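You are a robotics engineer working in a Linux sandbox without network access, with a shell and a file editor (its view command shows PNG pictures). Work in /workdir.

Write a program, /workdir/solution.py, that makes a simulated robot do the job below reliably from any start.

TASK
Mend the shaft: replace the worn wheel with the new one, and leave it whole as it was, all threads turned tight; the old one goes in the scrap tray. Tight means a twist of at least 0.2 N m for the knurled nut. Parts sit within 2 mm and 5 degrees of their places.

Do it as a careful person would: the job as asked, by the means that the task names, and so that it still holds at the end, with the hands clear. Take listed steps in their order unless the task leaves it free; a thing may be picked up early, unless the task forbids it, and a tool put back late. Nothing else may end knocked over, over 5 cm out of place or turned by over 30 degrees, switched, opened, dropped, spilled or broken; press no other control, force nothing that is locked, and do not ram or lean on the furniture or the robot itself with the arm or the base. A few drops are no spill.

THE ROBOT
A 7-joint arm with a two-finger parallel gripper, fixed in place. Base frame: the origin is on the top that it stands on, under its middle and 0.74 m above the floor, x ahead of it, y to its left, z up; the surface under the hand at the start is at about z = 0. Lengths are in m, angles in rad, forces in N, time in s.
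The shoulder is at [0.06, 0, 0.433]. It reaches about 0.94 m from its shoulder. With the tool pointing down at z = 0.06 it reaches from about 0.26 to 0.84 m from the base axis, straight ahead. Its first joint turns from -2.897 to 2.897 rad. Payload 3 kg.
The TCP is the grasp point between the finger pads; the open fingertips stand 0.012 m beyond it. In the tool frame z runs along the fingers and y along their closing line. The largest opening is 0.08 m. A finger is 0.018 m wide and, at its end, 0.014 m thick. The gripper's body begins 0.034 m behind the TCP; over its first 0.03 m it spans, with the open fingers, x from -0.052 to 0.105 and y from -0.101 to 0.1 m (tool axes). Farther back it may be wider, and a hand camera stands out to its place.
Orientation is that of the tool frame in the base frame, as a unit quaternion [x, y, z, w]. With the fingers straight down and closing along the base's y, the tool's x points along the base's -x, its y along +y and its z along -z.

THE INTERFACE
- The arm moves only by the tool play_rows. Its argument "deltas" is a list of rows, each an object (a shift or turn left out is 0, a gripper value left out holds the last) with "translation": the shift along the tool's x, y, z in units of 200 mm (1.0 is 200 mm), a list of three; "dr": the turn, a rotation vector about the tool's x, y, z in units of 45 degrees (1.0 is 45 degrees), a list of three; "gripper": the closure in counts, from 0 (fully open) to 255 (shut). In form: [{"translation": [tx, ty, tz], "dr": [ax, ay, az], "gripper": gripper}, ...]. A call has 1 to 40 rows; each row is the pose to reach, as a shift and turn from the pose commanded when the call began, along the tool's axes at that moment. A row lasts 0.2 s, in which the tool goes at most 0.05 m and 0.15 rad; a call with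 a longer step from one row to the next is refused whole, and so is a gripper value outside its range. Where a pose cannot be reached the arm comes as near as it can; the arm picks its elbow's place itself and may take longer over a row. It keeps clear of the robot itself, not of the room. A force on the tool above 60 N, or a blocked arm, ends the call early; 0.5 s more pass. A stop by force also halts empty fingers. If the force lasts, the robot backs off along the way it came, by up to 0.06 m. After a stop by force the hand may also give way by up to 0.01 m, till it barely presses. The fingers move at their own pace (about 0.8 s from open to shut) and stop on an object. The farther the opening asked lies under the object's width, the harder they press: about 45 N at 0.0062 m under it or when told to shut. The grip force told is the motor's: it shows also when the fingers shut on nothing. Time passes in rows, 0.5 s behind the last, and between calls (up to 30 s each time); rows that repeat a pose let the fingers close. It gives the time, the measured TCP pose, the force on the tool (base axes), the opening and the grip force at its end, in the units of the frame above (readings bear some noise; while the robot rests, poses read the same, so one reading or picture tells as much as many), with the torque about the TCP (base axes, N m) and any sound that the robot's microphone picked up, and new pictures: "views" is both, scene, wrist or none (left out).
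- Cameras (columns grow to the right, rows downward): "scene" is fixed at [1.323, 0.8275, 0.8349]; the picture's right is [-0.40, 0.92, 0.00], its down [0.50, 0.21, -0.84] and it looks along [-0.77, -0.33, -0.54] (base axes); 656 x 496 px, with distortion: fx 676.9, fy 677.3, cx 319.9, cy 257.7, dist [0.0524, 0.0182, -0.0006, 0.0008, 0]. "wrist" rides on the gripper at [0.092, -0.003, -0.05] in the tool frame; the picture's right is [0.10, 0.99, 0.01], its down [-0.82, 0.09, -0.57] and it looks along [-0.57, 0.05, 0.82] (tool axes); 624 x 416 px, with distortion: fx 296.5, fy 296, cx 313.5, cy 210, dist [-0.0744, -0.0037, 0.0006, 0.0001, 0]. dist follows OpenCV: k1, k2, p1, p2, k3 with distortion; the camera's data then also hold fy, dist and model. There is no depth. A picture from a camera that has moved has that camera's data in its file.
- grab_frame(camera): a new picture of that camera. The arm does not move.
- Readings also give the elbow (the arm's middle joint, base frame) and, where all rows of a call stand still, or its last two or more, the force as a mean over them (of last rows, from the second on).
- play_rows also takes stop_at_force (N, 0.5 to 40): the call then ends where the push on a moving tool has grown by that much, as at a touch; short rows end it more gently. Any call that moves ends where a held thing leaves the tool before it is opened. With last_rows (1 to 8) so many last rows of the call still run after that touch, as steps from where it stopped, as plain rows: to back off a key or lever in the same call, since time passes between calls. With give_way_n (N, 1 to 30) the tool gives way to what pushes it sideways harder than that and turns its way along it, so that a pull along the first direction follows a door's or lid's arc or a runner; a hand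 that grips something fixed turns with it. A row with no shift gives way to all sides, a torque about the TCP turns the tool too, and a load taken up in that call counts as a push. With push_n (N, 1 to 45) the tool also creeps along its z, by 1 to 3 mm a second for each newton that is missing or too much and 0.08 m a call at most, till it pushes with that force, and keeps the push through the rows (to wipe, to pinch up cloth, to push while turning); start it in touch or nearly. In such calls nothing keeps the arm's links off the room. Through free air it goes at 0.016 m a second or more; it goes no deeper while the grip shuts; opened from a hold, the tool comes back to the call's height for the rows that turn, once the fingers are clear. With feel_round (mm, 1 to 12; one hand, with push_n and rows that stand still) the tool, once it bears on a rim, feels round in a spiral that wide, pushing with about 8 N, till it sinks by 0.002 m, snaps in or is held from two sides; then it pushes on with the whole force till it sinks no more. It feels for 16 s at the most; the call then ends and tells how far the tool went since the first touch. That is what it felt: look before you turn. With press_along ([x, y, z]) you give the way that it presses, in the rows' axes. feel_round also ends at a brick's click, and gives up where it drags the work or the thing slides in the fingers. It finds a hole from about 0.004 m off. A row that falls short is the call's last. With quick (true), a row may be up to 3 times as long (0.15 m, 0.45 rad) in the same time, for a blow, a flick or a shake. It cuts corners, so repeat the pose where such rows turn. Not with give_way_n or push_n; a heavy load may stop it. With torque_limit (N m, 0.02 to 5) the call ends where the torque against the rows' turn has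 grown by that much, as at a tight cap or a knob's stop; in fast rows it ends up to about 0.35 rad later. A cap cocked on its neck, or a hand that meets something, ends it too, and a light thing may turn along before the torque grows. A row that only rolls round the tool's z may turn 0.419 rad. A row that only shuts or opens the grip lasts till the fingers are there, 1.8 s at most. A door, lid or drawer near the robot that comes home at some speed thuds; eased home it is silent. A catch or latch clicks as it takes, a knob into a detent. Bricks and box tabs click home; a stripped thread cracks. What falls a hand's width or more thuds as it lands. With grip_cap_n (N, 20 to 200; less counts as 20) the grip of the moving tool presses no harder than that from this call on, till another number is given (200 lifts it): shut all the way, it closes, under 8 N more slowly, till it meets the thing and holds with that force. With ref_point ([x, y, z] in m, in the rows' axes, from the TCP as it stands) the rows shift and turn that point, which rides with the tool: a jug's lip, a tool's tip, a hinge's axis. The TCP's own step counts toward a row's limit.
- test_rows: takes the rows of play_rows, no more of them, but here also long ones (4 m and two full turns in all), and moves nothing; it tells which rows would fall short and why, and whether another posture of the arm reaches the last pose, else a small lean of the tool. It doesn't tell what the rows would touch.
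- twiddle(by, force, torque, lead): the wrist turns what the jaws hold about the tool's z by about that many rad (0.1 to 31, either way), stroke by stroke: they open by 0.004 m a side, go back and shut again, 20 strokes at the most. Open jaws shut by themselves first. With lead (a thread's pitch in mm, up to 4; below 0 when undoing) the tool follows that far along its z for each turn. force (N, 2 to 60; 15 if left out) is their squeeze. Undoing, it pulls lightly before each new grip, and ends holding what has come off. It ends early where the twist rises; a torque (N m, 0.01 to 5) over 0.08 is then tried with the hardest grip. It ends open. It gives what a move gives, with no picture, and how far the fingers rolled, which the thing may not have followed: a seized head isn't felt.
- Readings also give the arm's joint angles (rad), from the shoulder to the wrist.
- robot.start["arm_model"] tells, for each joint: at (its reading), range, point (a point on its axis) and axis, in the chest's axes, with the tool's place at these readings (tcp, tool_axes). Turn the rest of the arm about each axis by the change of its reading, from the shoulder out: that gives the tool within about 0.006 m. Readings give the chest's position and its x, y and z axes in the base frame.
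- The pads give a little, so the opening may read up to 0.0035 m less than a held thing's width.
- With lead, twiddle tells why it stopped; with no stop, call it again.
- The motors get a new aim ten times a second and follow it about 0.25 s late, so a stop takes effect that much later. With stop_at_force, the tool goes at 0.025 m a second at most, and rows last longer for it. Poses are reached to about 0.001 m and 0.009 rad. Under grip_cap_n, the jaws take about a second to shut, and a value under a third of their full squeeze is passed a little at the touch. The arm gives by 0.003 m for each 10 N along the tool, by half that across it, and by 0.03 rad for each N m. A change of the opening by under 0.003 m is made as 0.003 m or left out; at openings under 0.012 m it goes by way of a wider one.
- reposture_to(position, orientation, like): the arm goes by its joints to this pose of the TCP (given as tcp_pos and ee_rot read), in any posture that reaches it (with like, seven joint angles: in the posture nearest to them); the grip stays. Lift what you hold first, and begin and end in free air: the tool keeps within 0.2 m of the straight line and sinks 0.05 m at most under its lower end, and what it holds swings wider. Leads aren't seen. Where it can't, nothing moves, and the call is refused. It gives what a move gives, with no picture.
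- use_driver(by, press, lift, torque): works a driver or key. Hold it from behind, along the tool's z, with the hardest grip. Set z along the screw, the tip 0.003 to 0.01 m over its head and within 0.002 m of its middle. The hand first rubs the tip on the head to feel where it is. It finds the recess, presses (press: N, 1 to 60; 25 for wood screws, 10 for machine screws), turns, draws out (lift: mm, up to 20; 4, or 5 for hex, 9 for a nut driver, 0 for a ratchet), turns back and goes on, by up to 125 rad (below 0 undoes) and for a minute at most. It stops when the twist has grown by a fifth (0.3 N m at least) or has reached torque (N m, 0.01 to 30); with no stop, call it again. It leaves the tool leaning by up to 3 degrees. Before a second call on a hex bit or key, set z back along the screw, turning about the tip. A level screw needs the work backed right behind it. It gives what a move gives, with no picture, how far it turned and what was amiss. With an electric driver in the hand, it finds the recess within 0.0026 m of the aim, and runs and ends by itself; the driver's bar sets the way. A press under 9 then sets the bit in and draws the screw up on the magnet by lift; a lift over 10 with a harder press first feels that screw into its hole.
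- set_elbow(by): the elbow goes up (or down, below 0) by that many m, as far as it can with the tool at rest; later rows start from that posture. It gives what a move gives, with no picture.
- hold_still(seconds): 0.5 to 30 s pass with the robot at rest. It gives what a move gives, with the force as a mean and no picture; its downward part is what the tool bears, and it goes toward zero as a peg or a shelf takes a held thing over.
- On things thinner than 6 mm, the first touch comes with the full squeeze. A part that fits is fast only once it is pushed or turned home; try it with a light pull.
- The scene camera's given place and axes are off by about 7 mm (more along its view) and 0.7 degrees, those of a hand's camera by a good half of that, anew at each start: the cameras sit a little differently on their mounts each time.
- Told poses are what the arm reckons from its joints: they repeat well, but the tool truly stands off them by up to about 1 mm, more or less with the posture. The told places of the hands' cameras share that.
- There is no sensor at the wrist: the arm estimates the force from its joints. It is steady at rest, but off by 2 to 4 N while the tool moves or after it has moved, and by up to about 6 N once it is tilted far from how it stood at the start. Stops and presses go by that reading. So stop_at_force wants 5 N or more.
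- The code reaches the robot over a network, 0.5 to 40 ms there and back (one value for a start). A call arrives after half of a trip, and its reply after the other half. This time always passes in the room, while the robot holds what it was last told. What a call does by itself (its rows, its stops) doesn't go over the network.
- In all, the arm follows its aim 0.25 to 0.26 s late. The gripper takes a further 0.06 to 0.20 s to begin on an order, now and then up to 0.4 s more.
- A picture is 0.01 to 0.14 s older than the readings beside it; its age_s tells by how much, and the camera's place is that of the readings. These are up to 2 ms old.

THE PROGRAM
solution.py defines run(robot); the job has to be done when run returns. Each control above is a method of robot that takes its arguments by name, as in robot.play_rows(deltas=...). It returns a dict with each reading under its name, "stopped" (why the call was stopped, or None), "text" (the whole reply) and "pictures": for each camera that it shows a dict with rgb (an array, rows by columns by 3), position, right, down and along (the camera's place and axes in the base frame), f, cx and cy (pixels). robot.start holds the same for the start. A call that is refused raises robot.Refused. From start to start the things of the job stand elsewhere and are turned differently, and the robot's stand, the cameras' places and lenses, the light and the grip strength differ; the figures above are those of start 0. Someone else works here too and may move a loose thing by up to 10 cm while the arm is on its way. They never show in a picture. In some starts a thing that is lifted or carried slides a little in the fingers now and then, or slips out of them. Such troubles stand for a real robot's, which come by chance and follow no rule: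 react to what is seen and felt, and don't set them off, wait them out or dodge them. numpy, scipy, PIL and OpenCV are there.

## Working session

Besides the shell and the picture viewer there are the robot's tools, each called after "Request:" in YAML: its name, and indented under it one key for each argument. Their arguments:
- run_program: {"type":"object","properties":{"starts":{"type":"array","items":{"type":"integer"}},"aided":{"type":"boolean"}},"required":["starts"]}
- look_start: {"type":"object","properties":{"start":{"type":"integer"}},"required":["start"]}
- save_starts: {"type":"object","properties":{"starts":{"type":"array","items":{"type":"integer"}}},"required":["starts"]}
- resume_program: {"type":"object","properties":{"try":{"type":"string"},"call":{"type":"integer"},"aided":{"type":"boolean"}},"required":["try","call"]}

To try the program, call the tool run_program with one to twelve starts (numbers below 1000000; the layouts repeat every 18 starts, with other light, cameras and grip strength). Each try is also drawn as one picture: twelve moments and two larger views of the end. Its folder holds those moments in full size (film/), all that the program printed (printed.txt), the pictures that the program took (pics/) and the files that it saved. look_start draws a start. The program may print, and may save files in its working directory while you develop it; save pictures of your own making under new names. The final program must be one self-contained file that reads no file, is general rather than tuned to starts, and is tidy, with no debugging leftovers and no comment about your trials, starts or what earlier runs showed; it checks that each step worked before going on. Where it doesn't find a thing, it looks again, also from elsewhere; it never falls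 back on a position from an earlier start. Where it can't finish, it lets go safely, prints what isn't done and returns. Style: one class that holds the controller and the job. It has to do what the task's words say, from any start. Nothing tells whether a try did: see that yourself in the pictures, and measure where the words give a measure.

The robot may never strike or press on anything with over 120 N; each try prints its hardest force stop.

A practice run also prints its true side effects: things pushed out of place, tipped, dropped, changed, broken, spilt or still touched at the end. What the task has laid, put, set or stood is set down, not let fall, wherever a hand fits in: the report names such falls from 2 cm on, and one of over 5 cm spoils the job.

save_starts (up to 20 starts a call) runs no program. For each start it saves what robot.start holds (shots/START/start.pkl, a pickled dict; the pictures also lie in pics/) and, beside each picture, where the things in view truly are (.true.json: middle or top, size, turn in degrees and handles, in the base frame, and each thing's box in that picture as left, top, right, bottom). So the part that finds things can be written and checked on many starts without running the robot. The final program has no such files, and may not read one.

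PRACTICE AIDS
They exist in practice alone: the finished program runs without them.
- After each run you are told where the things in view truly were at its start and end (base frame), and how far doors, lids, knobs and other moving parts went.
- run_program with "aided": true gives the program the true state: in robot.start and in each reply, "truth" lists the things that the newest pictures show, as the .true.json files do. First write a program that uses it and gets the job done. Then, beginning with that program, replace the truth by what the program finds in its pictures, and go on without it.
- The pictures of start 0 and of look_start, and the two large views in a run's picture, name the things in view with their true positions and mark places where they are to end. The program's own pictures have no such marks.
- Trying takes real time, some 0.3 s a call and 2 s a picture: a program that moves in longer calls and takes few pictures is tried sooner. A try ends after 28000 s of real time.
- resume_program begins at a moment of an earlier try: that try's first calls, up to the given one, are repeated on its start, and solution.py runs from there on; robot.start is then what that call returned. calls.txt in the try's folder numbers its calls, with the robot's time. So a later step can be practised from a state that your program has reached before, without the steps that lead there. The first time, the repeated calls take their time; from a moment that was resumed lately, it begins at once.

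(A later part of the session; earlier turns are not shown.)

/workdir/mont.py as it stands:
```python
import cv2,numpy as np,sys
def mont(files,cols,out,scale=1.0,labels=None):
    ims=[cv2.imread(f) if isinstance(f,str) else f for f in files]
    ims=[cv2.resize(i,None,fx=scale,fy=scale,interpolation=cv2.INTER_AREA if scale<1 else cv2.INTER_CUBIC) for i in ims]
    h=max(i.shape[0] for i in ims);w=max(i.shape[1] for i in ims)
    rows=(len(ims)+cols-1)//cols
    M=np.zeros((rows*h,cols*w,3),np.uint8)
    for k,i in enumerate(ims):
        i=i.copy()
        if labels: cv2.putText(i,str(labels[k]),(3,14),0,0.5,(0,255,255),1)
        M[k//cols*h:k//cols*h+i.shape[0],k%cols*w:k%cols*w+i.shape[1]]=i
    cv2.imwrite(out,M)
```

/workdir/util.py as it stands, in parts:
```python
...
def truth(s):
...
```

View /workdir/v/a.jpg

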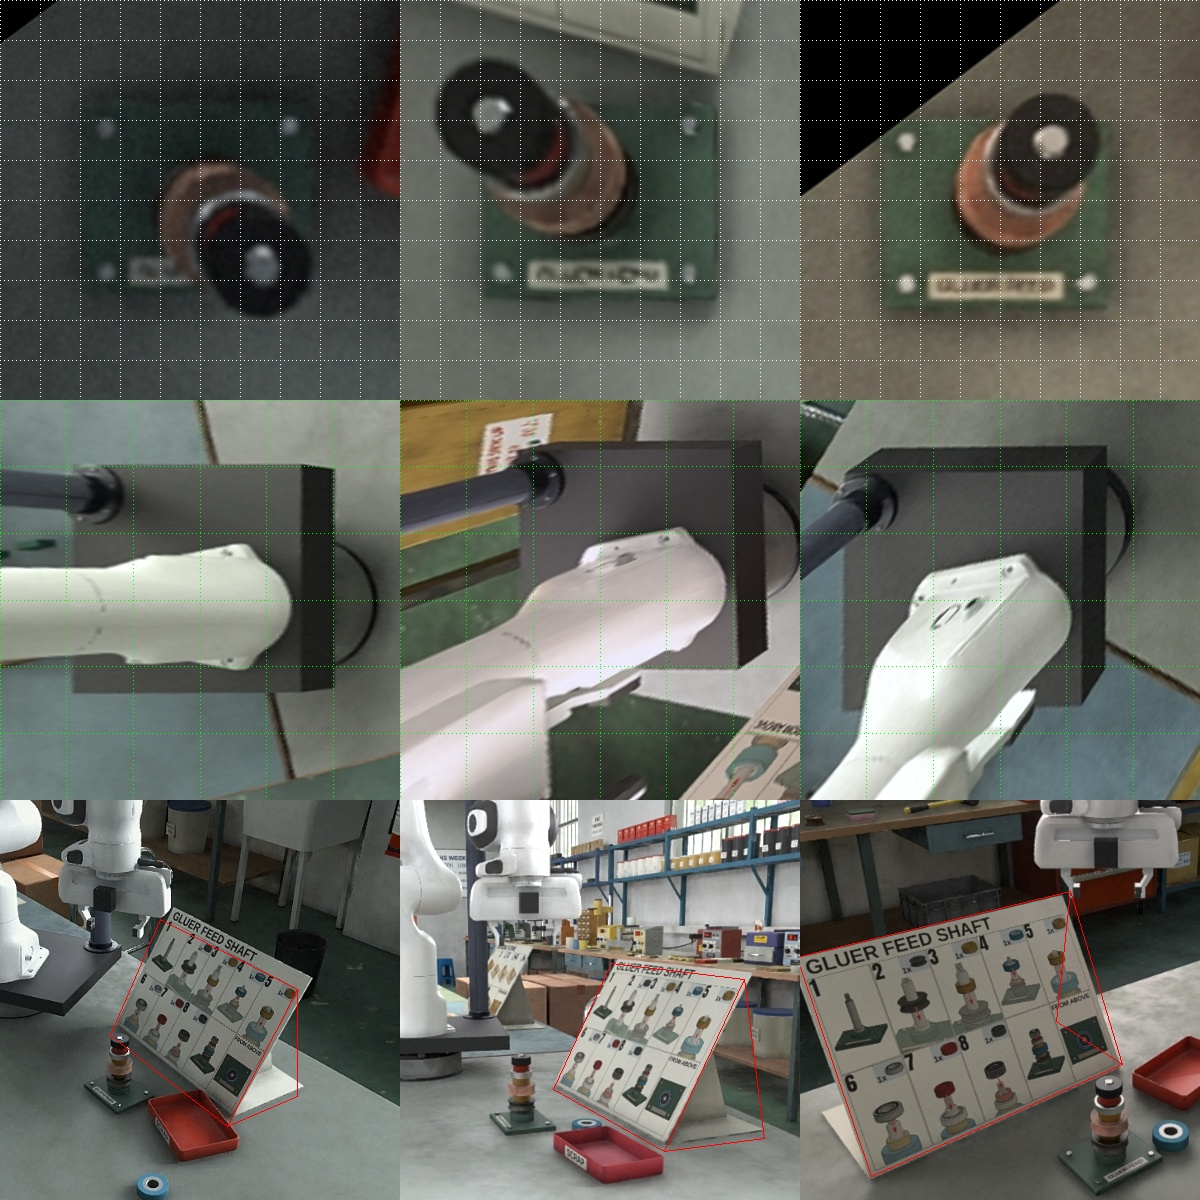

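```bash
cd /workdir; mkdir -p src; cat > src/00_head.py <<'E'
"""Mends the gluer feed shaft: strips it to the worn wheel, fits the new one and builds it up."""
import cv2
import numpy as np
from scipy.optimize import least_squares
from scipy.spatial.transform import Rotation


class ShaftMender:
    """The controller and the job. A ring's place is the middle of its lower face."""

    UP = np.array([0.0, 0.0, 1.0])

    # Rings at nominal size: outer radius, thickness, colour of the side, and the bands of the
    # face as (outer radius, colour) from the rim inward, the last of them being the bore.
    RINGS = {
        "boss": (0.0215, 0.0327, "green", [(0.0215, "green")]),
        "pulley": (0.0260, 0.0152, "iron", [(0.0260, "iron")]),
        "lower spacer": (0.0164, 0.0135, "brass", [(0.0164, "brass"), (0.0102, "hole")]),
        "worn wheel": (0.0260, 0.0173, "tan", [(0.0260, "tan"), (0.0173, "steel"), (0.0102, "hole")]),
        "new wheel": (0.0269, 0.0173, "blue", [(0.0269, "blue"), (0.0173, "steel"), (0.0102, "hole")]),
        "spacer": (0.0164, 0.0135, "brass", [(0.0164, "brass"), (0.0102, "hole")]),
        "bearing": (0.0202, 0.0115, "steel",
                    [(0.0202, "steel"), (0.0175, "black"), (0.0130, "steel"), (0.0102, "hole")]),
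        "collar": (0.0149, 0.0115, "red", [(0.0149, "red"), (0.0102, "hole")]),
        "nut": (0.0180, 0.0144, "black", [(0.0180, "black"), (0.0060, "hole")]),
    }
    COLOURS = {
        "green": (58, 88, 70), "iron": (62, 60, 56), "brass": (135, 102, 32), "tan": (180, 130, 102),
        "blue": (62, 135, 168), "steel": (135, 136, 138), "red": (155, 44, 38), "black": (42, 42, 43),
        "hole": (28, 29, 28), "table": (122, 125, 122),
    }
    FIXED = ["boss", "pulley", "lower spacer"]
    UPPER = ["spacer", "bearing", "collar"]
    SHAFT = (0.0096, 0.1115)                 # radius, height of its shoulder
    STUD = (0.0058, 0.1330)                  # radius, height of its tip
    PLATE = np.array([0.0575, 0.0475, 0.008])  # half length, half width, height
    TRAY_RIM, TRAY_FLOOR = 0.028, 0.004
    LEAFLET_HEIGHT, LEAFLET_LEAN = 0.285, 0.52
    PITCH_MM = 1.75
    TIGHT = 0.2

    # The fingers are shorter than the shaft, so rings are held with the hand leaning this far:
    # the shaft then passes between the palm and the camera.
    LEAN = np.radians(45)

    # The hand as boxes in the tool frame (lower corner, upper corner).
    HAND = np.array([
        [[-0.020, -0.102, -0.060], [0.020, 0.102, -0.034]],
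        [[-0.032, -0.104, -0.115], [0.032, 0.104, -0.060]],
        [[-0.053, -0.018, -0.090], [-0.030, 0.018, -0.048]],
        [[0.075, -0.022, -0.085], [0.113, 0.022, -0.042]],
        [[0.030, -0.012, -0.100], [0.080, 0.012, -0.068]],
        [[-0.060, -0.090, -0.170], [0.060, 0.090, -0.105]],
        [[-0.055, -0.055, -0.260], [0.055, 0.055, -0.170]],
    ])
    STAND = np.array([[-0.20, -0.14], [0.165, 0.21]])  # the plate that the arm stands on

    def __init__(self, robot):
        self.robot = robot
        self.arm = {key: np.array(value) for key, value in robot.start["arm_model"].items()}
        self.chest = np.array(robot.start["chest position"])
        self.shoulder = self.chest + self.arm["point"][0]
        self.read(robot.start)
        self.reset_aim()
        self.mount = np.zeros(6)             # correction of the hand camera, in its own axes
        self.axis = None                     # where the shaft stands
        self.table = 0.0
        self.scale = 1.0
        self.plate_yaw = 0.0
        self.stack = self.FIXED + ["worn wheel"] + self.UPPER + ["nut"]
        self.loose = {}                      # places of the rings that lie about
        self.tray = None                     # middle, yaw, half sizes
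        self.leaflet = np.zeros((0, 3))
        self.held = None

E
cat > src/10_motion.py <<'E'
    # ------------------------------------------------------------------ moving

    def read(self, reply):
        self.pos = np.array(reply["tcp_pos"])
        self.rot = Rotation.from_quat(reply["ee_rot"]).as_matrix()
        self.force = np.array(reply["contact_force"])
        self.torque = np.array(reply["wrist_torque"])
        self.joints = np.array(reply["joint angles"])
        self.width = reply["gripper_width"]
        self.stopped = reply["stopped"]
        return self.stopped

    def reset_aim(self):
        self.aim_pos, self.aim_rot, self.aim_checks = self.pos.copy(), self.rot.copy(), 1

    @staticmethod
    def heading(yaw):
        return np.array([np.cos(yaw), np.sin(yaw), 0.0])

    def orient(self, yaw, lean):
        """Tool axes with the camera toward yaw, and the fingers pointing that way by lean."""
        out = self.heading(yaw)
        x = np.cos(lean) * out + np.sin(lean) * self.UP
        z = np.sin(lean) * out - np.cos(lean) * self.UP
        return np.column_stack([x, np.cross(z, x), z])

    def bearing_of(self, point):
        return np.arctan2(point[1] - self.shoulder[1], point[0] - self.shoulder[0])

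    def to_polar(self, pos, rot):
        """A pose as bearing, distance, height, the wrist's swing and the hand's lean."""
        bearing = self.bearing_of(pos)
        yaw = np.arctan2(rot[0, 1], -rot[1, 1])
        swing = (yaw - bearing - np.pi + 2.4) % (2 * np.pi) - 2.4
        distance = np.linalg.norm((pos - self.shoulder)[:2])
        return np.array([bearing, distance, pos[2], swing, np.arcsin(rot[2, 0])])

    def from_polar(self, polar):
        bearing, distance, height, swing, lean = polar
        pos = self.shoulder + distance * self.heading(bearing)
        return np.array([pos[0], pos[1], height]), self.orient(bearing + np.pi + swing, lean)

    def arc(self, start, end):
        """Poses from start to end that go round the arm's base."""
        a, b = self.to_polar(*start), self.to_polar(*end)
        gap = np.abs(b - a)
        length = np.linalg.norm([gap[0] * max(a[1], b[1]), gap[1], gap[2]])
        turn = np.hypot((b - a)[0] + (b - a)[3], gap[4])
        count = int(max(length / 0.03, turn / 0.12)) + 1
        return [self.from_polar(a + (b - a) * k / count) for k in range(1, count + 1)]

    def line(self, pos, rot, step):
        turn = Rotation.from_matrix(self.aim_rot.T @ rot).as_rotvec()
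        shift = pos - self.aim_pos
        count = int(max(min(np.linalg.norm(shift) / step, 39), np.linalg.norm(turn) / 0.12)) + 1
        return [(self.aim_pos + shift * k / count,
                 self.aim_rot @ Rotation.from_rotvec(turn * k / count).as_matrix())
                for k in range(1, count + 1)]

    def rows(self, poses):
        back = self.aim_rot.T
        return [{"translation": (back @ (pos - self.aim_pos) / 0.2).tolist(),
                 "dr": (Rotation.from_matrix(back @ rot).as_rotvec() / (np.pi / 4)).tolist()}
                for pos, rot in poses]

    def play(self, poses, **options):
        """Runs through the poses and keeps track of the commanded one. Tells if it got there."""
        for first in range(0, len(poses), 40):
            part = poses[first:first + 40]
            origin = self.aim_pos
            if self.read(self.robot.play_rows(deltas=self.rows(part), **options)):
                way = part[-1][0] - origin
                if "row's line" in self.stopped and np.allclose(self.aim_rot, part[-1][1], atol=0.01):
                    self.aim_pos = origin + way * (way @ (self.pos - origin)) / max(way @ way, 1e-12)
                    if np.linalg.norm(self.aim_pos - self.pos) < 0.004:
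                        return False
                self.reset_aim()
                return False
            self.aim_pos, self.aim_rot = part[-1]
        return True

    def trim_aim(self):
        """In free air the readings scatter round the commanded pose, so their mean tells it."""
        self.aim_checks = min(self.aim_checks + 1, 5)
        turn = Rotation.from_matrix(self.aim_rot.T @ self.rot).as_rotvec() / self.aim_checks
        self.aim_rot = self.aim_rot @ Rotation.from_rotvec(turn).as_matrix()
        self.aim_pos = self.aim_pos + (self.pos - self.aim_pos) / self.aim_checks

    def move(self, pos, rot=None, step=0.025, **options):
        rot = self.aim_rot if rot is None else rot
        return self.play(self.line(np.array(pos, float), rot, step), **options)

    def move_to_height(self, height, **options):
        return self.move([self.aim_pos[0], self.aim_pos[1], height], **options)

    def set_jaws(self, opening, squeeze=45):
        counts = int(round(255 * (1 - np.clip(opening / 0.08, 0, 1))))
        if self.read(self.robot.play_rows(deltas=[{"gripper": counts}] * 2, grip_cap_n=squeeze)):
            self.reset_aim()

E
cat > src/20_plan.py <<'E'
    # ---------------------------------------------------------------- planning

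    def forward(self, joints):
        """The tool's pose, and a point and the direction of each joint's axis."""
        rot, shift, points, axes = np.eye(3), self.chest, [], []
        turns = Rotation.from_rotvec(self.arm["axis"] * (joints - self.arm["at"])[:, None])
        for turn, point, axis in zip(turns.as_matrix(), self.arm["point"], self.arm["axis"]):
            points.append(rot @ point + shift)
            axes.append(rot @ axis)
            rot = rot @ turn
            shift = points[-1] - rot @ point
        return (rot @ self.arm["tcp"] + shift, rot @ self.arm["tool_axes"].T,
                np.array(points), np.array(axes))

    def posture(self, pos, rot):
        """Joint angles for a pose with the elbow up, or None if there are none."""
        bearing, _, _, swing, _ = self.to_polar(pos, rot)
        joints = np.array([bearing, 0.3, 0.0, 2.1, 0.0, 0.8, -swing])
        free = [0, 1, 3, 4, 5, 6]
        for _ in range(30):
            at, axes_now, points, axes = self.forward(joints)
            miss = np.r_[pos - at, 0.3 * Rotation.from_matrix(rot @ axes_now.T).as_rotvec()]
            if np.linalg.norm(miss) < 0.001:
                return joints
            slope = np.c_[np.cross(axes, at - points), 0.3 * axes][free]
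            step = np.linalg.solve(slope @ slope.T + 1e-4 * np.eye(6), slope @ miss)
            joints[free] += step * min(1.0, 0.35 / np.abs(step).max())
        return None

    def ease(self, joints):
        """How far, in rad, a posture is from the joints' ends and from a straight arm or wrist."""
        low, high = self.arm["range"].T
        return min(np.min(joints - low), np.min(high - joints), joints[3] - 0.6, joints[5] - 0.1)

    def outline(self, middle, yaw, half, heights):
        """Points along a level rectangle, at each of the heights."""
        run = np.linspace(-1, 1, int(max(half[:2]) / 0.004))
        one = np.ones_like(run)
        u, v = np.r_[run, run, one, -one] * half[0], np.r_[one, -one, run, run] * half[1]
        flat = np.outer(u, self.heading(yaw)) + np.outer(v, self.heading(yaw + np.pi / 2))
        return np.vstack([flat + [middle[0], middle[1], z] for z in heights])

    @staticmethod
    def circle(middle, radius, heights, count=20):
        angle = np.arange(count) * 2 * np.pi / count
        flat = radius * np.c_[np.cos(angle), np.sin(angle), np.zeros(count)]
        return np.vstack([flat + [middle[0], middle[1], z] for z in heights])

    def size(self, name):
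        """A ring's radius and thickness."""
        return self.scale * np.array(self.RINGS[name][:2])

    def seat(self, below):
        """The place on the shaft on top of the given rings."""
        return np.r_[self.axis, self.table + sum(self.size(name)[1] for name in below)]

    def tip(self):
        return self.table + self.scale * self.STUD[1]

    def obstacles(self, without=()):
        """Points on all that the arm has to keep clear of."""
        found = [self.leaflet, self.outline(self.STAND.mean(0), 0.0, np.ptp(self.STAND, axis=0) / 2,
                                            [0.07, 0.10])]
        if self.axis is not None and "shaft" not in without:
            plate = self.scale * self.PLATE
            found.append(self.outline(self.axis, self.plate_yaw, plate, [self.table + plate[2]]))
            found.append(self.circle(self.axis, self.SHAFT[0], self.tip() - np.arange(7) * 0.012, 8))
            for k, name in enumerate(self.stack):
                ends = self.seat(self.stack[:k])[2] + np.array([0, self.size(name)[1]])
                found.append(self.circle(self.axis, self.size(name)[0], ends))
        if self.tray is not None:
            found.append(self.outline(*self.tray, self.table + np.array([0.015, self.TRAY_RIM + 0.002])))
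        for name, place in self.loose.items():
            if name not in without:
                radius, thickness = self.size(name)
                found.append(self.circle(place, radius, [place[2] + thickness]))
        return np.vstack(found)

    def clearance(self, points, pos, rot, opening, joints=None):
        """The least distance of the hand, and with joints of the forearm too, from the points."""
        side = opening / 2
        boxes = np.concatenate([self.HAND, [
            [[-0.010, 0.0, -0.010], [0.010, side + 0.015, 0.012]],
            [[-0.011, 0.0, -0.022], [0.011, side + 0.021, -0.010]],
            [[-0.011, 0.0, -0.034], [0.011, side + 0.027, -0.022]]]])
        local = (points - pos) @ rot
        local[:, 1] = np.abs(local[:, 1])
        outside = np.maximum(np.maximum(boxes[:, None, 0] - local, local - boxes[:, None, 1]), 0)
        least = np.sqrt((outside ** 2).sum(2).min())
        if joints is not None:
            _, _, at, axes = self.forward(joints)
            balls = np.vstack([np.linspace(at[5], at[3], 6), at[5] + np.outer([-0.06, 0.06], axes[5])])
            least = min(least, np.linalg.norm(points - balls[:, None], axis=2).min() - 0.07)
        return least

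    def grip_point(self, place, rot):
        """Where the TCP is when the pads hold a ring at this place, the fingertips just off its seat."""
        drop = 0.012 * abs(rot[2, 2]) + 0.009 * abs(rot[2, 0])
        return place + (drop + 0.0018) * self.UP - 0.003 * rot[:, 2] * [1, 1, 0]

    def stance(self, place, lean, opening, without=(), swings=range(-120, 181, 15)):
        """The best way to hold the hand over a place: its merit (from 1 on it is roomy) and axes."""
        points = self.obstacles(without)
        best = (-np.inf, None)
        for swing in np.radians(swings):
            rot = self.orient(self.bearing_of(place) + np.pi + swing, lean)
            low = self.grip_point(place, rot)
            heights = np.linspace(low[2], max(low[2], self.cruise()), 5)
            room = min(self.clearance(points, np.r_[low[:2], z], rot, opening) for z in heights)
            if room < 0.002:
                continue
            joints, lifted = self.posture(low, rot), self.posture(np.r_[low[:2], heights[-1]], rot)
            if joints is None or lifted is None:
                continue
            room = min(room, self.clearance(points, low, rot, opening, joints))
            ease = min(self.ease(joints), self.ease(lifted))
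            merit = min(room / 0.012, ease / 0.2, 2.5)
            merit *= 1 + 0.1 * min(ease, 0.8) + min(room, 0.05) - 0.02 * abs(swing)
            if merit > best[0]:
                best = (merit, rot)
        return best

    def cruise(self):
        """The TCP's height at which a held ring passes over the shaft."""
        return self.tip() + 0.04

    def route(self, pos, rot):
        """Poses to above pos: up, then across at the least height at which the way is clear."""
        points = self.obstacles()
        height = self.cruise()
        while True:
            start = np.r_[self.aim_pos[:2], max(height, self.aim_pos[2])]
            across = self.arc((start, self.aim_rot), (np.r_[pos[:2], max(height, pos[2])], rot))
            room = [self.clearance(points, *pose, 0.08) for pose in across]
            if height > 0.33 or min(room) > min(0.02, room[0] - 0.002, room[-1] - 0.002):
                return self.line(start, self.aim_rot, 0.025) + across
            height += 0.04

    def travel(self, pos, rot):
        """Goes over everything to a pose in free air. Tells if it got there."""
        if not self.play(self.route(pos, rot)):
            return False
        self.trim_aim()
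        if not self.move(pos, rot):
            return False
        self.trim_aim()
        return True

E
cat > src/dev_collect.py <<'E'
def run(robot):
    import time
    np.set_printoptions(precision=4,suppress=True,linewidth=200)
    m=ShaftMender(robot)
    T={}
    def upd(o):
        for x in o['truth']:
            if 'centre' in x: T[x['name']]=x
    upd(robot.start)
    m.axis=np.array(T['worn wheel']['centre'][:2])
    def shot(tag):
        upd(robot.grab_frame(camera='wrist'))
        print(tag,'err',np.round((m.pos-m.aim_pos)*1e3,1),np.round(Rotation.from_matrix(m.aim_rot.T@m.rot).as_rotvec()*1e3),'j',np.round(m.joints,2),m.stopped or '')
    b=m.bearing_of(m.axis); r=np.linalg.norm(m.axis-m.shoulder[:2])
    m.move_to_height(.4)
    for db,dr in [(-.12,-.14),(-.07,-.03),(.07,-.03),(.12,-.14)]:
        d=np.clip(r,.46,.64)+dr
        m.play(m.arc((m.aim_pos,m.aim_rot),m.from_polar([b+db/d,d,.4,0,np.radians(25)])))
        shot('survey')
    w=T['new wheel']; m.table=w['foot_top_z'][0]; m.loose['new wheel']=np.r_[w['centre'][:2],m.table]
    m.plate_yaw=np.radians(T['worn wheel']['yaw'])
    t=T['scrap tray']; m.tray=(np.array(t['centre'][:2]),np.radians(t['yaw']),np.array(t['size'][:2])/2)
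    l=T['leaflet']; y=np.radians(l['yaw']); a,n=m.heading(y),m.heading(y+np.pi/2)
    f=np.r_[l['centre'][:2],m.table]-n*l['size'][1]/2
    m.leaflet=np.array([f+a*u+(n*.52+m.UP)*z for u in np.linspace(-.23,.23,30) for z in np.linspace(0,.285,20)])
    top=np.r_[m.axis,m.tip()+.03]
    for lean,sw in [(0,range(-90,-40,15)),(0,range(75,136,15)),(m.LEAN,range(-120,181,15)),(0,[0,15])]:
        t0=time.process_time(); mer,rot=m.stance(top,lean,.08,['shaft'],sw)
        p=m.grip_point(top,rot)
        print('merit %.2f %.2fs'%(mer,time.process_time()-t0),np.round(np.degrees(m.to_polar(p,rot)[3])),np.round(m.posture(p,rot),2))
        m.travel(p,rot); shot('calib')
    print('shaft merit',m.stance(m.seat(m.FIXED),m.LEAN,.07,['shaft'])[0])
    p=np.r_[m.tray[0],m.table+.004]
    print('tray',[round(m.stance(p,le,.066)[0],2) for le in (m.LEAN,.4,0)])
    p=m.loose['new wheel']
    S=[m.stance(p,le,.07,['new wheel']) for le in (m.LEAN,.4,0)]
    print('wheel',[round(s[0],2) for s in S])
    rot=[s for s in S if s[0]>.3][0][1]
    m.travel(m.grip_point(p,rot)+.04*m.UP,rot); shot('wheel')
E
cat src/00_head.py src/10_motion.py src/20_plan.py src/dev_collect.py > solution.py; python3 -c "import solution"
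```

```text
(no output)
```

Request:
run_program:
  starts: [7,8]
  aided: true

```text
start 7: the program crashed; ended at 10 s after 9 calls; force stops 0; side effects: none; picture: runs/007_start7/film.png
truly, at the start (base frame, m): belt pulley middle [0.599, 0.494, 0.037], turned 47.0 degrees; brass spacer middle [0.599, 0.494, 0.051], turned 47.0 degrees; new wheel middle [0.677, 0.388, 0.006], turned -84.0 degrees; brass spacer middle [0.599, 0.494, 0.081], turned 47.0 degrees; ball bearing middle [0.599, 0.494, 0.093], turned 47.0 degrees; end collar middle [0.599, 0.494, 0.104], turned 47.0 degrees; knurled nut middle [0.599, 0.494, 0.119], turned -28.0 degrees; worn wheel middle [0.599, 0.494, 0.066], turned 47.0 degrees; scrap tray top [0.663, 0.603, 0.001], turned -40.0 degrees; leaflet middle [0.376, 0.642, 0.136], turned 44.0 degrees
truly, at the end (base frame, m): belt pulley middle [0.599, 0.494, 0.037], turned 47.0 degrees; brass spacer middle [0.599, 0.494, 0.051], turned 47.0 degrees; new wheel middle [0.677, 0.388, 0.006], turned -84.0 degrees; brass spacer middle [0.599, 0.494, 0.081], turned 47.0 degrees; ball bearing middle [0.599, 0.494, 0.093], turned 47.0 degrees; end collar middle [0.599, 0.494, 0.104], turned 47.0 degrees; knurled nut middle [0.599, 0.494, 0.119], turned -28.0 degrees; worn wheel middle [0.599, 0.494, 0.066], turned 47.0 degrees; scrap tray top [0.663, 0.603, 0.001], turned -40.0 degrees; leaflet middle [0.376, 0.642, 0.136], turned 44.0 degrees
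survey err [-0.  -0.1 -0.4] [-5. -1. -2.] j [ 0.88  0.17 -0.4   1.91  0.06  1.52 -0.05] 
survey err [0.3 0.5 0.2] [ 1.  5. -2.] j [ 0.91  0.55 -0.38  1.36  0.16  1.7  -0.1 ] 
survey err [ 0.1 -0.1 -0.4] [ 1.  0. -3.] j [ 1.06  0.53 -0.27  1.38  0.11  1.69 -0.08] 
survey err [-0.1  0.   0.1] [ 4.  0. -0.] j [ 1.17  0.16 -0.2   1.91  0.02  1.52 -0.02] 
Traceback (most recent call last):
  File "solution.py", line 345, in run
    t=T['scrap tray']; m.tray=(np.array(t['centre'][:2]),np.radians(t['yaw']),np.array(t['size'][:2])/2)
      ~^^^^^^^^^^^^^^
KeyError: 'scrap tray'

start 8: the program ran to its end; ended at 29 s after 24 calls; force stops 0; side effects: none; picture: runs/007_start8/film.png
truly, at the start (base frame, m): belt pulley middle [0.491, 0.054, 0.041], turned -175.0 degrees; new wheel middle [0.284, 0.218, 0.008], turned 180.0 degrees; brass spacer middle [0.491, 0.054, 0.088], turned -175.0 degrees; ball bearing middle [0.491, 0.054, 0.101], turned -175.0 degrees; end collar middle [0.491, 0.054, 0.112], turned -175.0 degrees; knurled nut middle [0.491, 0.054, 0.13], turned -126.0 degrees; worn wheel middle [0.491, 0.054, 0.072], turned -175.0 degrees; scrap tray top [0.276, -0.036, 0.004], turned -172.0 degrees; leaflet middle [0.61, -0.141, 0.123], turned 169.0 degrees; scrap tray middle [0.276, -0.036, 0.014], turned -172.0 degrees
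truly, at the end (base frame, m): new wheel middle [0.284, 0.218, 0.008], turned 180.0 degrees; brass spacer middle [0.491, 0.054, 0.088], turned -175.0 degrees; ball bearing middle [0.491, 0.054, 0.101], turned -175.0 degrees; end collar middle [0.491, 0.054, 0.112], turned -175.0 degrees; knurled nut middle [0.491, 0.054, 0.13], turned -126.0 degrees; worn wheel middle [0.491, 0.054, 0.072], turned -175.0 degrees; scrap tray top [0.276, -0.036, 0.004], turned -172.0 degrees; scrap tray middle [0.276, -0.036, 0.014], turned -172.0 degrees
survey err [-0.7 -0.5  0. ] [-6.  1.  1.] j [ 0.04 -0.4  -0.27  2.51 -0.08  1.46  0.09] 
survey err [ 0.3 -0.3  0. ] [-0. -1.  3.] j [ 0.15 -0.05 -0.19  2.16 -0.01  1.46  0.01] 
survey err [ 0.4  0.  -0.3] [ 1.  4. -5.] j [ 0.31 -0.05 -0.02  2.16 -0.    1.47 -0.  ] 
survey err [-0.4 -0.4  0.3] [ 1. -3.  3.] j [ 0.44 -0.39  0.05  2.51  0.02  1.45 -0.01] 
merit 1.12 0.02s -45.0 [0.12 0.22 0.   2.61 0.   0.31 0.79]
calib err [-0.1 -0.1  0.5] [-0. -1. -1.] j [ 0.24  0.22 -0.1   2.61  0.07  0.31  0.74] 
merit 1.10 0.02s 75.0 [ 0.12  0.22  0.    2.61  0.    0.31 -1.31]
calib err [-0.2 -0.1  0.2] [-1.  1. -0.] j [-0.17  0.23  0.26  2.6  -0.19  0.32 -1.18] 
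merit 2.83 0.10s 0.0 [ 0.12  0.55  0.    1.99  0.    1.38 -0.  ]
calib err [-0.2  0.1 -0.1] [-2. -0. -2.] j [ 0.1   0.55  0.03  1.99 -0.01  1.38  0.01] 
merit 1.13 0.01s 0.0 [ 0.12  0.22  0.    2.61  0.    0.31 -0.  ]
calib err [-0.3  0.1  0.1] [-2.  1.  0.] j [ 0.09  0.22  0.03  2.61 -0.01  0.31  0.01] 
shaft merit 2.811910030610043
tray [-inf, np.float64(-0.28), np.float64(-3.16)]
wheel [np.float64(2.78), np.float64(1.36), np.float64(-2.04)]
wheel err [-0.4  0.1 -0.4] [ 3.  3. -2.] j [ 0.49  0.69  0.24  2.32 -0.22  0.96  0.16]
```

Request:
save_starts:
  starts: [20,21,22,23,24,25,26,27,28,29,30,31,32,33,34,35,36,37,38,39]

```text
shots/20: start.pkl, pics/000_scene.true.json, pics/000_wrist.true.json
shots/21: start.pkl, pics/000_scene.true.json, pics/000_wrist.true.json
shots/22: start.pkl, pics/000_scene.true.json, pics/000_wrist.true.json
shots/23: start.pkl, pics/000_scene.true.json, pics/000_wrist.true.json
shots/24: start.pkl, pics/000_scene.true.json, pics/000_wrist.true.json
shots/25: start.pkl, pics/000_scene.true.json, pics/000_wrist.true.json
shots/26: start.pkl, pics/000_scene.true.json, pics/000_wrist.true.json
shots/27: start.pkl, pics/000_scene.true.json, pics/000_wrist.true.json
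shots/28: start.pkl, pics/000_scene.true.json, pics/000_wrist.true.json
shots/29: start.pkl, pics/000_scene.true.json, pics/000_wrist.true.json
shots/30: start.pkl, pics/000_scene.true.json, pics/000_wrist.true.json
shots/31: start.pkl, pics/000_scene.true.json, pics/000_wrist.true.json
shots/32: start.pkl, pics/000_scene.true.json, pics/000_wrist.true.json
shots/33: start.pkl, pics/000_scene.true.json, pics/000_wrist.true.json
shots/34: start.pkl, pics/000_scene.true.json, pics/000_wrist.true.json
shots/35: start.pkl, pics/000_scene.true.json, pics/000_wrist.true.json
shots/36: start.pkl, pics/000_scene.true.json, pics/000_wrist.true.json
shots/37: start.pkl, pics/000_scene.true.json, pics/000_wrist.true.json
shots/38: start.pkl, pics/000_scene.true.json, pics/000_wrist.true.json
shots/39: start.pkl, pics/000_scene.true.json, pics/000_wrist.true.json
```

Request:
save_starts:
  starts: [40,41,42,43,44,45,46,47,48,49,50,51,52,53,54,55,56,57,58,59]

```text
shots/40: start.pkl, pics/000_scene.true.json, pics/000_wrist.true.json
shots/41: start.pkl, pics/000_scene.true.json, pics/000_wrist.true.json
shots/42: start.pkl, pics/000_scene.true.json, pics/000_wrist.true.json
shots/43: start.pkl, pics/000_scene.true.json, pics/000_wrist.true.json
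shots/44: start.pkl, pics/000_scene.true.json, pics/000_wrist.true.json
shots/45: start.pkl, pics/000_scene.true.json, pics/000_wrist.true.json
shots/46: start.pkl, pics/000_scene.true.json, pics/000_wrist.true.json
shots/47: start.pkl, pics/000_scene.true.json, pics/000_wrist.true.json
shots/48: start.pkl, pics/000_scene.true.json, pics/000_wrist.true.json
shots/49: start.pkl, pics/000_scene.true.json, pics/000_wrist.true.json
shots/50: start.pkl, pics/000_scene.true.json, pics/000_wrist.true.json
shots/51: start.pkl, pics/000_scene.true.json, pics/000_wrist.true.json
shots/52: start.pkl, pics/000_scene.true.json, pics/000_wrist.true.json
shots/53: start.pkl, pics/000_scene.true.json, pics/000_wrist.true.json
shots/54: start.pkl, pics/000_scene.true.json, pics/000_wrist.true.json
shots/55: start.pkl, pics/000_scene.true.json, pics/000_wrist.true.json
shots/56: start.pkl, pics/000_scene.true.json, pics/000_wrist.true.json
shots/57: start.pkl, pics/000_scene.true.json, pics/000_wrist.true.json
shots/58: start.pkl, pics/000_scene.true.json, pics/000_wrist.true.json
shots/59: start.pkl, pics/000_scene.true.json, pics/000_wrist.true.json
```

Request:
save_starts:
  starts: [60,61,62,63,64,65,66,67,68,69,70,71,72,73,74,75,76,77,78,79]

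```text
shots/60: start.pkl, pics/000_scene.true.json, pics/000_wrist.true.json
shots/61: start.pkl, pics/000_scene.true.json, pics/000_wrist.true.json
shots/62: start.pkl, pics/000_scene.true.json, pics/000_wrist.true.json
shots/63: start.pkl, pics/000_scene.true.json, pics/000_wrist.true.json
shots/64: start.pkl, pics/000_scene.true.json, pics/000_wrist.true.json
shots/65: start.pkl, pics/000_scene.true.json, pics/000_wrist.true.json
shots/66: start.pkl, pics/000_scene.true.json, pics/000_wrist.true.json
shots/67: start.pkl, pics/000_scene.true.json, pics/000_wrist.true.json
shots/68: start.pkl, pics/000_scene.true.json, pics/000_wrist.true.json
shots/69: start.pkl, pics/000_scene.true.json, pics/000_wrist.true.json
shots/70: start.pkl, pics/000_scene.true.json, pics/000_wrist.true.json
shots/71: start.pkl, pics/000_scene.true.json, pics/000_wrist.true.json
shots/72: start.pkl, pics/000_scene.true.json, pics/000_wrist.true.json
shots/73: start.pkl, pics/000_scene.true.json, pics/000_wrist.true.json
shots/74: start.pkl, pics/000_scene.true.json, pics/000_wrist.true.json
shots/75: start.pkl, pics/000_scene.true.json, pics/000_wrist.true.json
shots/76: start.pkl, pics/000_scene.true.json, pics/000_wrist.true.json
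shots/77: start.pkl, pics/000_scene.true.json, pics/000_wrist.true.json
shots/78: start.pkl, pics/000_scene.true.json, pics/000_wrist.true.json
shots/79: start.pkl, pics/000_scene.true.json, pics/000_wrist.true.json
```

```bash
cd /workdir; cat >> util.py <<'E'
def layout(s):
    out={}
    for k in range(s%18,80,18): out={**truth(k),**out}
    return out
class Fake:
    def __init__(s,k): s.start=start(k if k<80 else k%18)
def world(s):
    from solution import ShaftMender
    m=ShaftMender(Fake(s)); T=layout(s)
    m.axis=np.array(T['worn wheel']['centre'][:2])
    w=T['new wheel']; m.table=w['foot_top_z'][0]; m.loose['new wheel']=np.r_[w['centre'][:2],m.table]
    m.plate_yaw=np.radians(T['worn wheel']['yaw'])
    t=T['traytop']; m.tray=(np.array(t['top'][:2]),np.radians(t['yaw']),np.array(t['size'][:2])/2+.006)
    if 'leaflet' in T:
        l=T['leaflet']; y=np.radians(l['yaw']); a,n=m.heading(y),m.heading(y+np.pi/2)
        f=np.r_[l['centre'][:2],m.table]-n*l['size'][1]/2
        m.leaflet=np.array([f+a*u+(n*.52+m.UP)*z for u in np.linspace(-.23,.23,30) for z in np.linspace(0,.285,20)])
    return m
E
python3 -c "
from util import *
for s in range(18):
    vs=[[truth(k)[n][f][:2] for k in range(s,80,18) if n in truth(k)] for n,f in [('new wheel','centre'),('traytop','top'),('worn wheel','foot_top_z')]]
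    m=world(s)
    def f(p,w):
        o=[]
        for le in (45,30,15,0):
            me,r=m.stance(p,np.radians(le),.068,w); o.append('%5.1f/%4.0f'%(me,np.degrees(m.to_polar(p,r)[3]) if r is not None else 0))
        return 'r=%.2f '%np.linalg.norm(p[:2]-[.06,0])+' '.join(o)
    print('%2d'%s,len(m.leaflet)>0,max(np.ptp(v,axis=0).max() for v in vs).round(3),'shaft',f(m.seat(m.FIXED),['shaft'])[:17],'| tray',f(np.r_[m.tray[0],m.table+.004],[]),'| wheel',f(m.loose['new wheel'],['new wheel']))
"
```

```text
 0 True 0.0 shaft r=0.46   2.8/   0 | tray r=0.64  -inf/   0   0.9/  75   1.6/  45   1.8/  45 | wheel r=0.73   2.6/-120   2.6/-105   2.7/-105   2.7/ -15
 1 True 0.0 shaft r=0.48   2.8/   0 | tray r=0.71  -inf/   0   0.9/  90   1.5/  60   1.9/  60 | wheel r=0.71   2.6/-120   2.6/-105   2.6/ -90   2.6/  75
 2 True 0.0 shaft r=0.43   2.8/   0 | tray r=0.27  -inf/   0   0.9/ -30   0.3/ -30  -2.5/ 180 | wheel r=0.33  -inf/   0  -5.0/ 165  -inf/   0  -1.8/  30
 3 True 0.0 shaft r=0.44   2.8/   0 | tray r=0.30  -inf/   0   0.9/  45   0.7/  60  -2.2/ 120 | wheel r=0.48   2.8/  30   2.8/   0   2.0/  15  -0.2/ 180
 4 True 0.0 shaft r=0.48   2.8/   0 | tray r=0.60  -inf/   0   0.9/ -15   1.6/   0   1.3/   0 | wheel r=0.66   2.5/  90   2.7/  60   2.7/  60   2.1/  45
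 5 True 0.0 shaft r=0.40   2.8/   0 | tray r=0.21  -inf/   0   0.2/ -45  -inf/   0  -3.3/ 150 | wheel r=0.38   2.8/  30   2.7/  30   0.9/  45  -1.3/ 150
 6 True 0.0 shaft r=0.50   2.8/   0 | tray r=0.67  -inf/   0   0.9/ -60   1.5/ -45   1.9/  90 | wheel r=0.64   1.8/ -60   2.7/ -45   2.7/ -45   1.7/ -45
 7 True 0.001 shaft r=0.73   2.7/-120 | tray r=0.85  -inf/   0  -inf/   0  -inf/   0  -inf/   0 | wheel r=0.73   2.6/-120   2.5/-120   1.7/  90   2.5/  75
 8 True 0.0 shaft r=0.43   2.8/  15 | tray r=0.22  -inf/   0  -0.0/  75  -0.4/ -30  -3.2/ 165 | wheel r=0.31   2.8/   0   2.2/   0   0.8/ -75  -2.0/-120
 9 True 0.001 shaft r=0.43   2.8/   0 | tray r=0.25  -inf/   0   0.6/  60   0.2/ 135  -2.9/ 135 | wheel r=0.39   2.8/  30   2.7/  30   0.9/  45  -1.2/ 180
10 True 0.001 shaft r=0.47   2.8/   0 | tray r=0.70  -inf/   0   0.9/-105   1.5/  60   1.9/  60 | wheel r=0.58  -inf/   0   0.4/ -30   0.6/ -15   0.8/   0
11 True 0.0 shaft r=0.42   2.8/   0 | tray r=0.21  -inf/   0  -0.2/  75  -inf/   0  -inf/   0 | wheel r=0.34   2.8/   0   2.5/   0   0.8/  90  -1.8/ 180
12 True 0.0 shaft r=0.35   2.8/   0 | tray r=0.20  -inf/   0  -inf/   0  -0.7/  45  -3.5/ 180 | wheel r=0.29   2.2/  45   1.5/  45   0.6/ -60  -2.2/ 180
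13 True 0.001 shaft r=0.52   2.8/   0 | tray r=0.75  -inf/   0   0.9/-105   1.5/  90   1.7/  75 | wheel r=0.76   2.1/-120   2.2/-120   2.0/ 120   1.3/  75
14 True 0.0 shaft r=0.35   2.8/   0 | tray r=0.22  -inf/   0   0.1/ -60  -inf/   0  -inf/   0 | wheel r=0.27   1.2/  75   0.6/  75   0.3/ -45  -2.6/ 165
15 True 0.0 shaft r=0.46   2.8/   0 | tray r=0.24  -inf/   0   0.5/  60  -0.0/ -45  -2.9/ 135 | wheel r=0.37   2.7/  30   2.6/  45   0.9/  75  -1.3/ 180
16 True 0.0 shaft r=0.45   2.8/   0 | tray r=0.67  -inf/   0   0.9/  75   1.5/  60   1.9/  60 | wheel r=0.65   2.7/-105   2.7/ -75   2.7/ -60   1.9/  75
17 True 0.0 shaft r=0.39   2.8/   0 | tray r=0.21  -inf/   0   0.4/ -15  -1.5/ -15  -3.4/ 180 | wheel r=0.37  -inf/   0   0.7/ -60   0.6/ -45  -1.4/ 105
```

```bash
cd /workdir; python3 - <<'E'
import re
s=open('src/20_plan.py').read()
a=s.index('    def posture'); b=s.index('    def outline')
s=s[:a]+'''    def posture(self, pos, rot, near=None):
        """Joint angles for a pose, near given ones or with the elbow up; None if there are none."""
        bearing, _, _, swing, _ = self.to_polar(pos, rot)
        joints = np.array([bearing, 0.5, 0.0, 2.1, 0.0, 0.6, -swing]) if near is None else near
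        for _ in range(30):
            at, axes_now, points, axes = self.forward(joints)
            miss = np.r_[pos - at, 0.3 * Rotation.from_matrix(rot @ axes_now.T).as_rotvec()]
            if np.linalg.norm(miss) < 0.001:
                return joints
            slope = np.c_[np.cross(axes, at - points), 0.3 * axes]
            step = slope @ np.linalg.solve(slope.T @ slope + 1e-4 * np.eye(6), miss)
            joints = np.clip(joints + step * min(1.0, 0.3 / np.abs(step).max()), *self.arm["range"].T)
        return None

    def ease(self, joints):
        """How far, in rad, a posture is from the joints' ends and from a straight arm."""
        low, high = self.arm["range"].T
        return min(np.min(joints - low), np.min(high - joints), joints[3] - 0.55)

'''+s[b:]
s=s.replace('''                                            [0.07, 0.10])]''','''                                            [0.07, 0.10]),
                 self.circle(self.shoulder, 0.065, np.arange(0.12, 0.4, 0.03))]''')
open('src/20_plan.py','w').write(s)
s=open('src/dev_collect.py').read()
s=s.replace("for db,dr in [(-.12,-.14),(-.07,-.03),(.07,-.03),(.12,-.14)]","for db,dr,le in [(-.13,-.11,25),(-.07,-.02,8),(.07,-.02,8),(.13,-.11,25)]").replace("np.radians(25)","np.radians(le)")
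s=s.replace("if 'centre' in x: T[x['name']]=x","T[x['name'] if 'centre' in x else 'top']=x").replace("t=T['scrap tray']; m.tray=(np.array(t['centre'][:2]),np.radians(t['yaw']),np.array(t['size'][:2])/2)","t=T['top']; m.tray=(np.array(t['top'][:2]),np.radians(t['yaw']),np.array(t['size'][:2])/2+.006)")
s=s.replace("    import time\n","    import time,sys\n    sys.stdout=open('log.txt','w',buffering=1)\n")
s=s.replace("    rot=[s for s in S if s[0]>.3][0][1]\n","    S=[s for s in S if s[0]>.5]\n    if not S: return\n    rot=S[0][1]\n")
open('src/dev_collect.py','w').write(s)
E
cat src/00_head.py src/10_motion.py src/20_plan.py src/dev_collect.py > solution.py
cat > reach.py <<'E'
from util import *
for s in [2,5,7,8,10,11,12,14,15,17]:
    m=world(s); m.stack=m.FIXED
    def f(p,w):
        o=[]
        for le in (45,30,15,0,-15):
            me,r=m.stance(p,np.radians(le),.068,w); o.append('%4.1f/%4.0f'%(me,np.degrees(m.to_polar(p,r)[3]) if r is not None else 0))
        return ' '.join(o)
    print('%2d'%s,'tray',f(np.r_[m.tray[0],m.table+.004],[]),'| wheel',f(m.loose['new wheel'],['new wheel']))
E
python3 reach.py
```

```text
 2 tray -inf/   0  0.9/ -30  0.4/   0 -inf/   0  0.4/ 180 | wheel -inf/   0 -inf/   0 -inf/   0  0.6/   0 -inf/   0
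 5 tray -inf/   0  0.2/ -45 -inf/   0 -inf/   0 -inf/   0 | wheel  2.8/  30  2.7/  30  2.2/  30  1.3/ -75  0.9/ -60
 7 tray -inf/   0 -inf/   0 -inf/   0 -inf/   0 -inf/   0 | wheel  1.8/-120  2.5/-120  2.3/  90  2.5/  75  2.7/  45
 8 tray -inf/   0 -inf/   0 -inf/   0 -inf/   0 -inf/   0 | wheel  2.8/   0  2.2/   0  1.2/   0  0.3/   0  1.1/ 180
10 tray -inf/   0  0.9/-105  1.5/  60  1.9/  60  1.5/  60 | wheel -inf/   0  0.4/ -30  0.7/  15  0.9/   0  0.3/ 135
11 tray -inf/   0 -inf/   0 -inf/   0 -inf/   0 -inf/   0 | wheel  2.8/   0  2.7/   0  1.6/   0  0.7/   0  1.5/ 180
12 tray -inf/   0  0.3/  15 -inf/   0 -inf/   0 -inf/   0 | wheel  2.2/  45  1.5/  45  0.8/  30  0.0/ 135  0.8/ 180
14 tray -inf/   0  0.1/ -60 -inf/   0 -inf/   0 -inf/   0 | wheel  1.2/  75  0.6/  75  0.3/ -30 -inf/   0 -inf/   0
15 tray -inf/   0  0.5/  60 -inf/   0 -inf/   0 -inf/   0 | wheel  2.7/  30  2.7/  30  2.2/  15  1.3/ -15  1.9/ 180
17 tray -inf/   0  0.4/ -15 -inf/   0 -inf/   0 -inf/   0 | wheel -inf/   0  1.3/ -60  1.4/ -60  1.2/  90  1.1/  90
```

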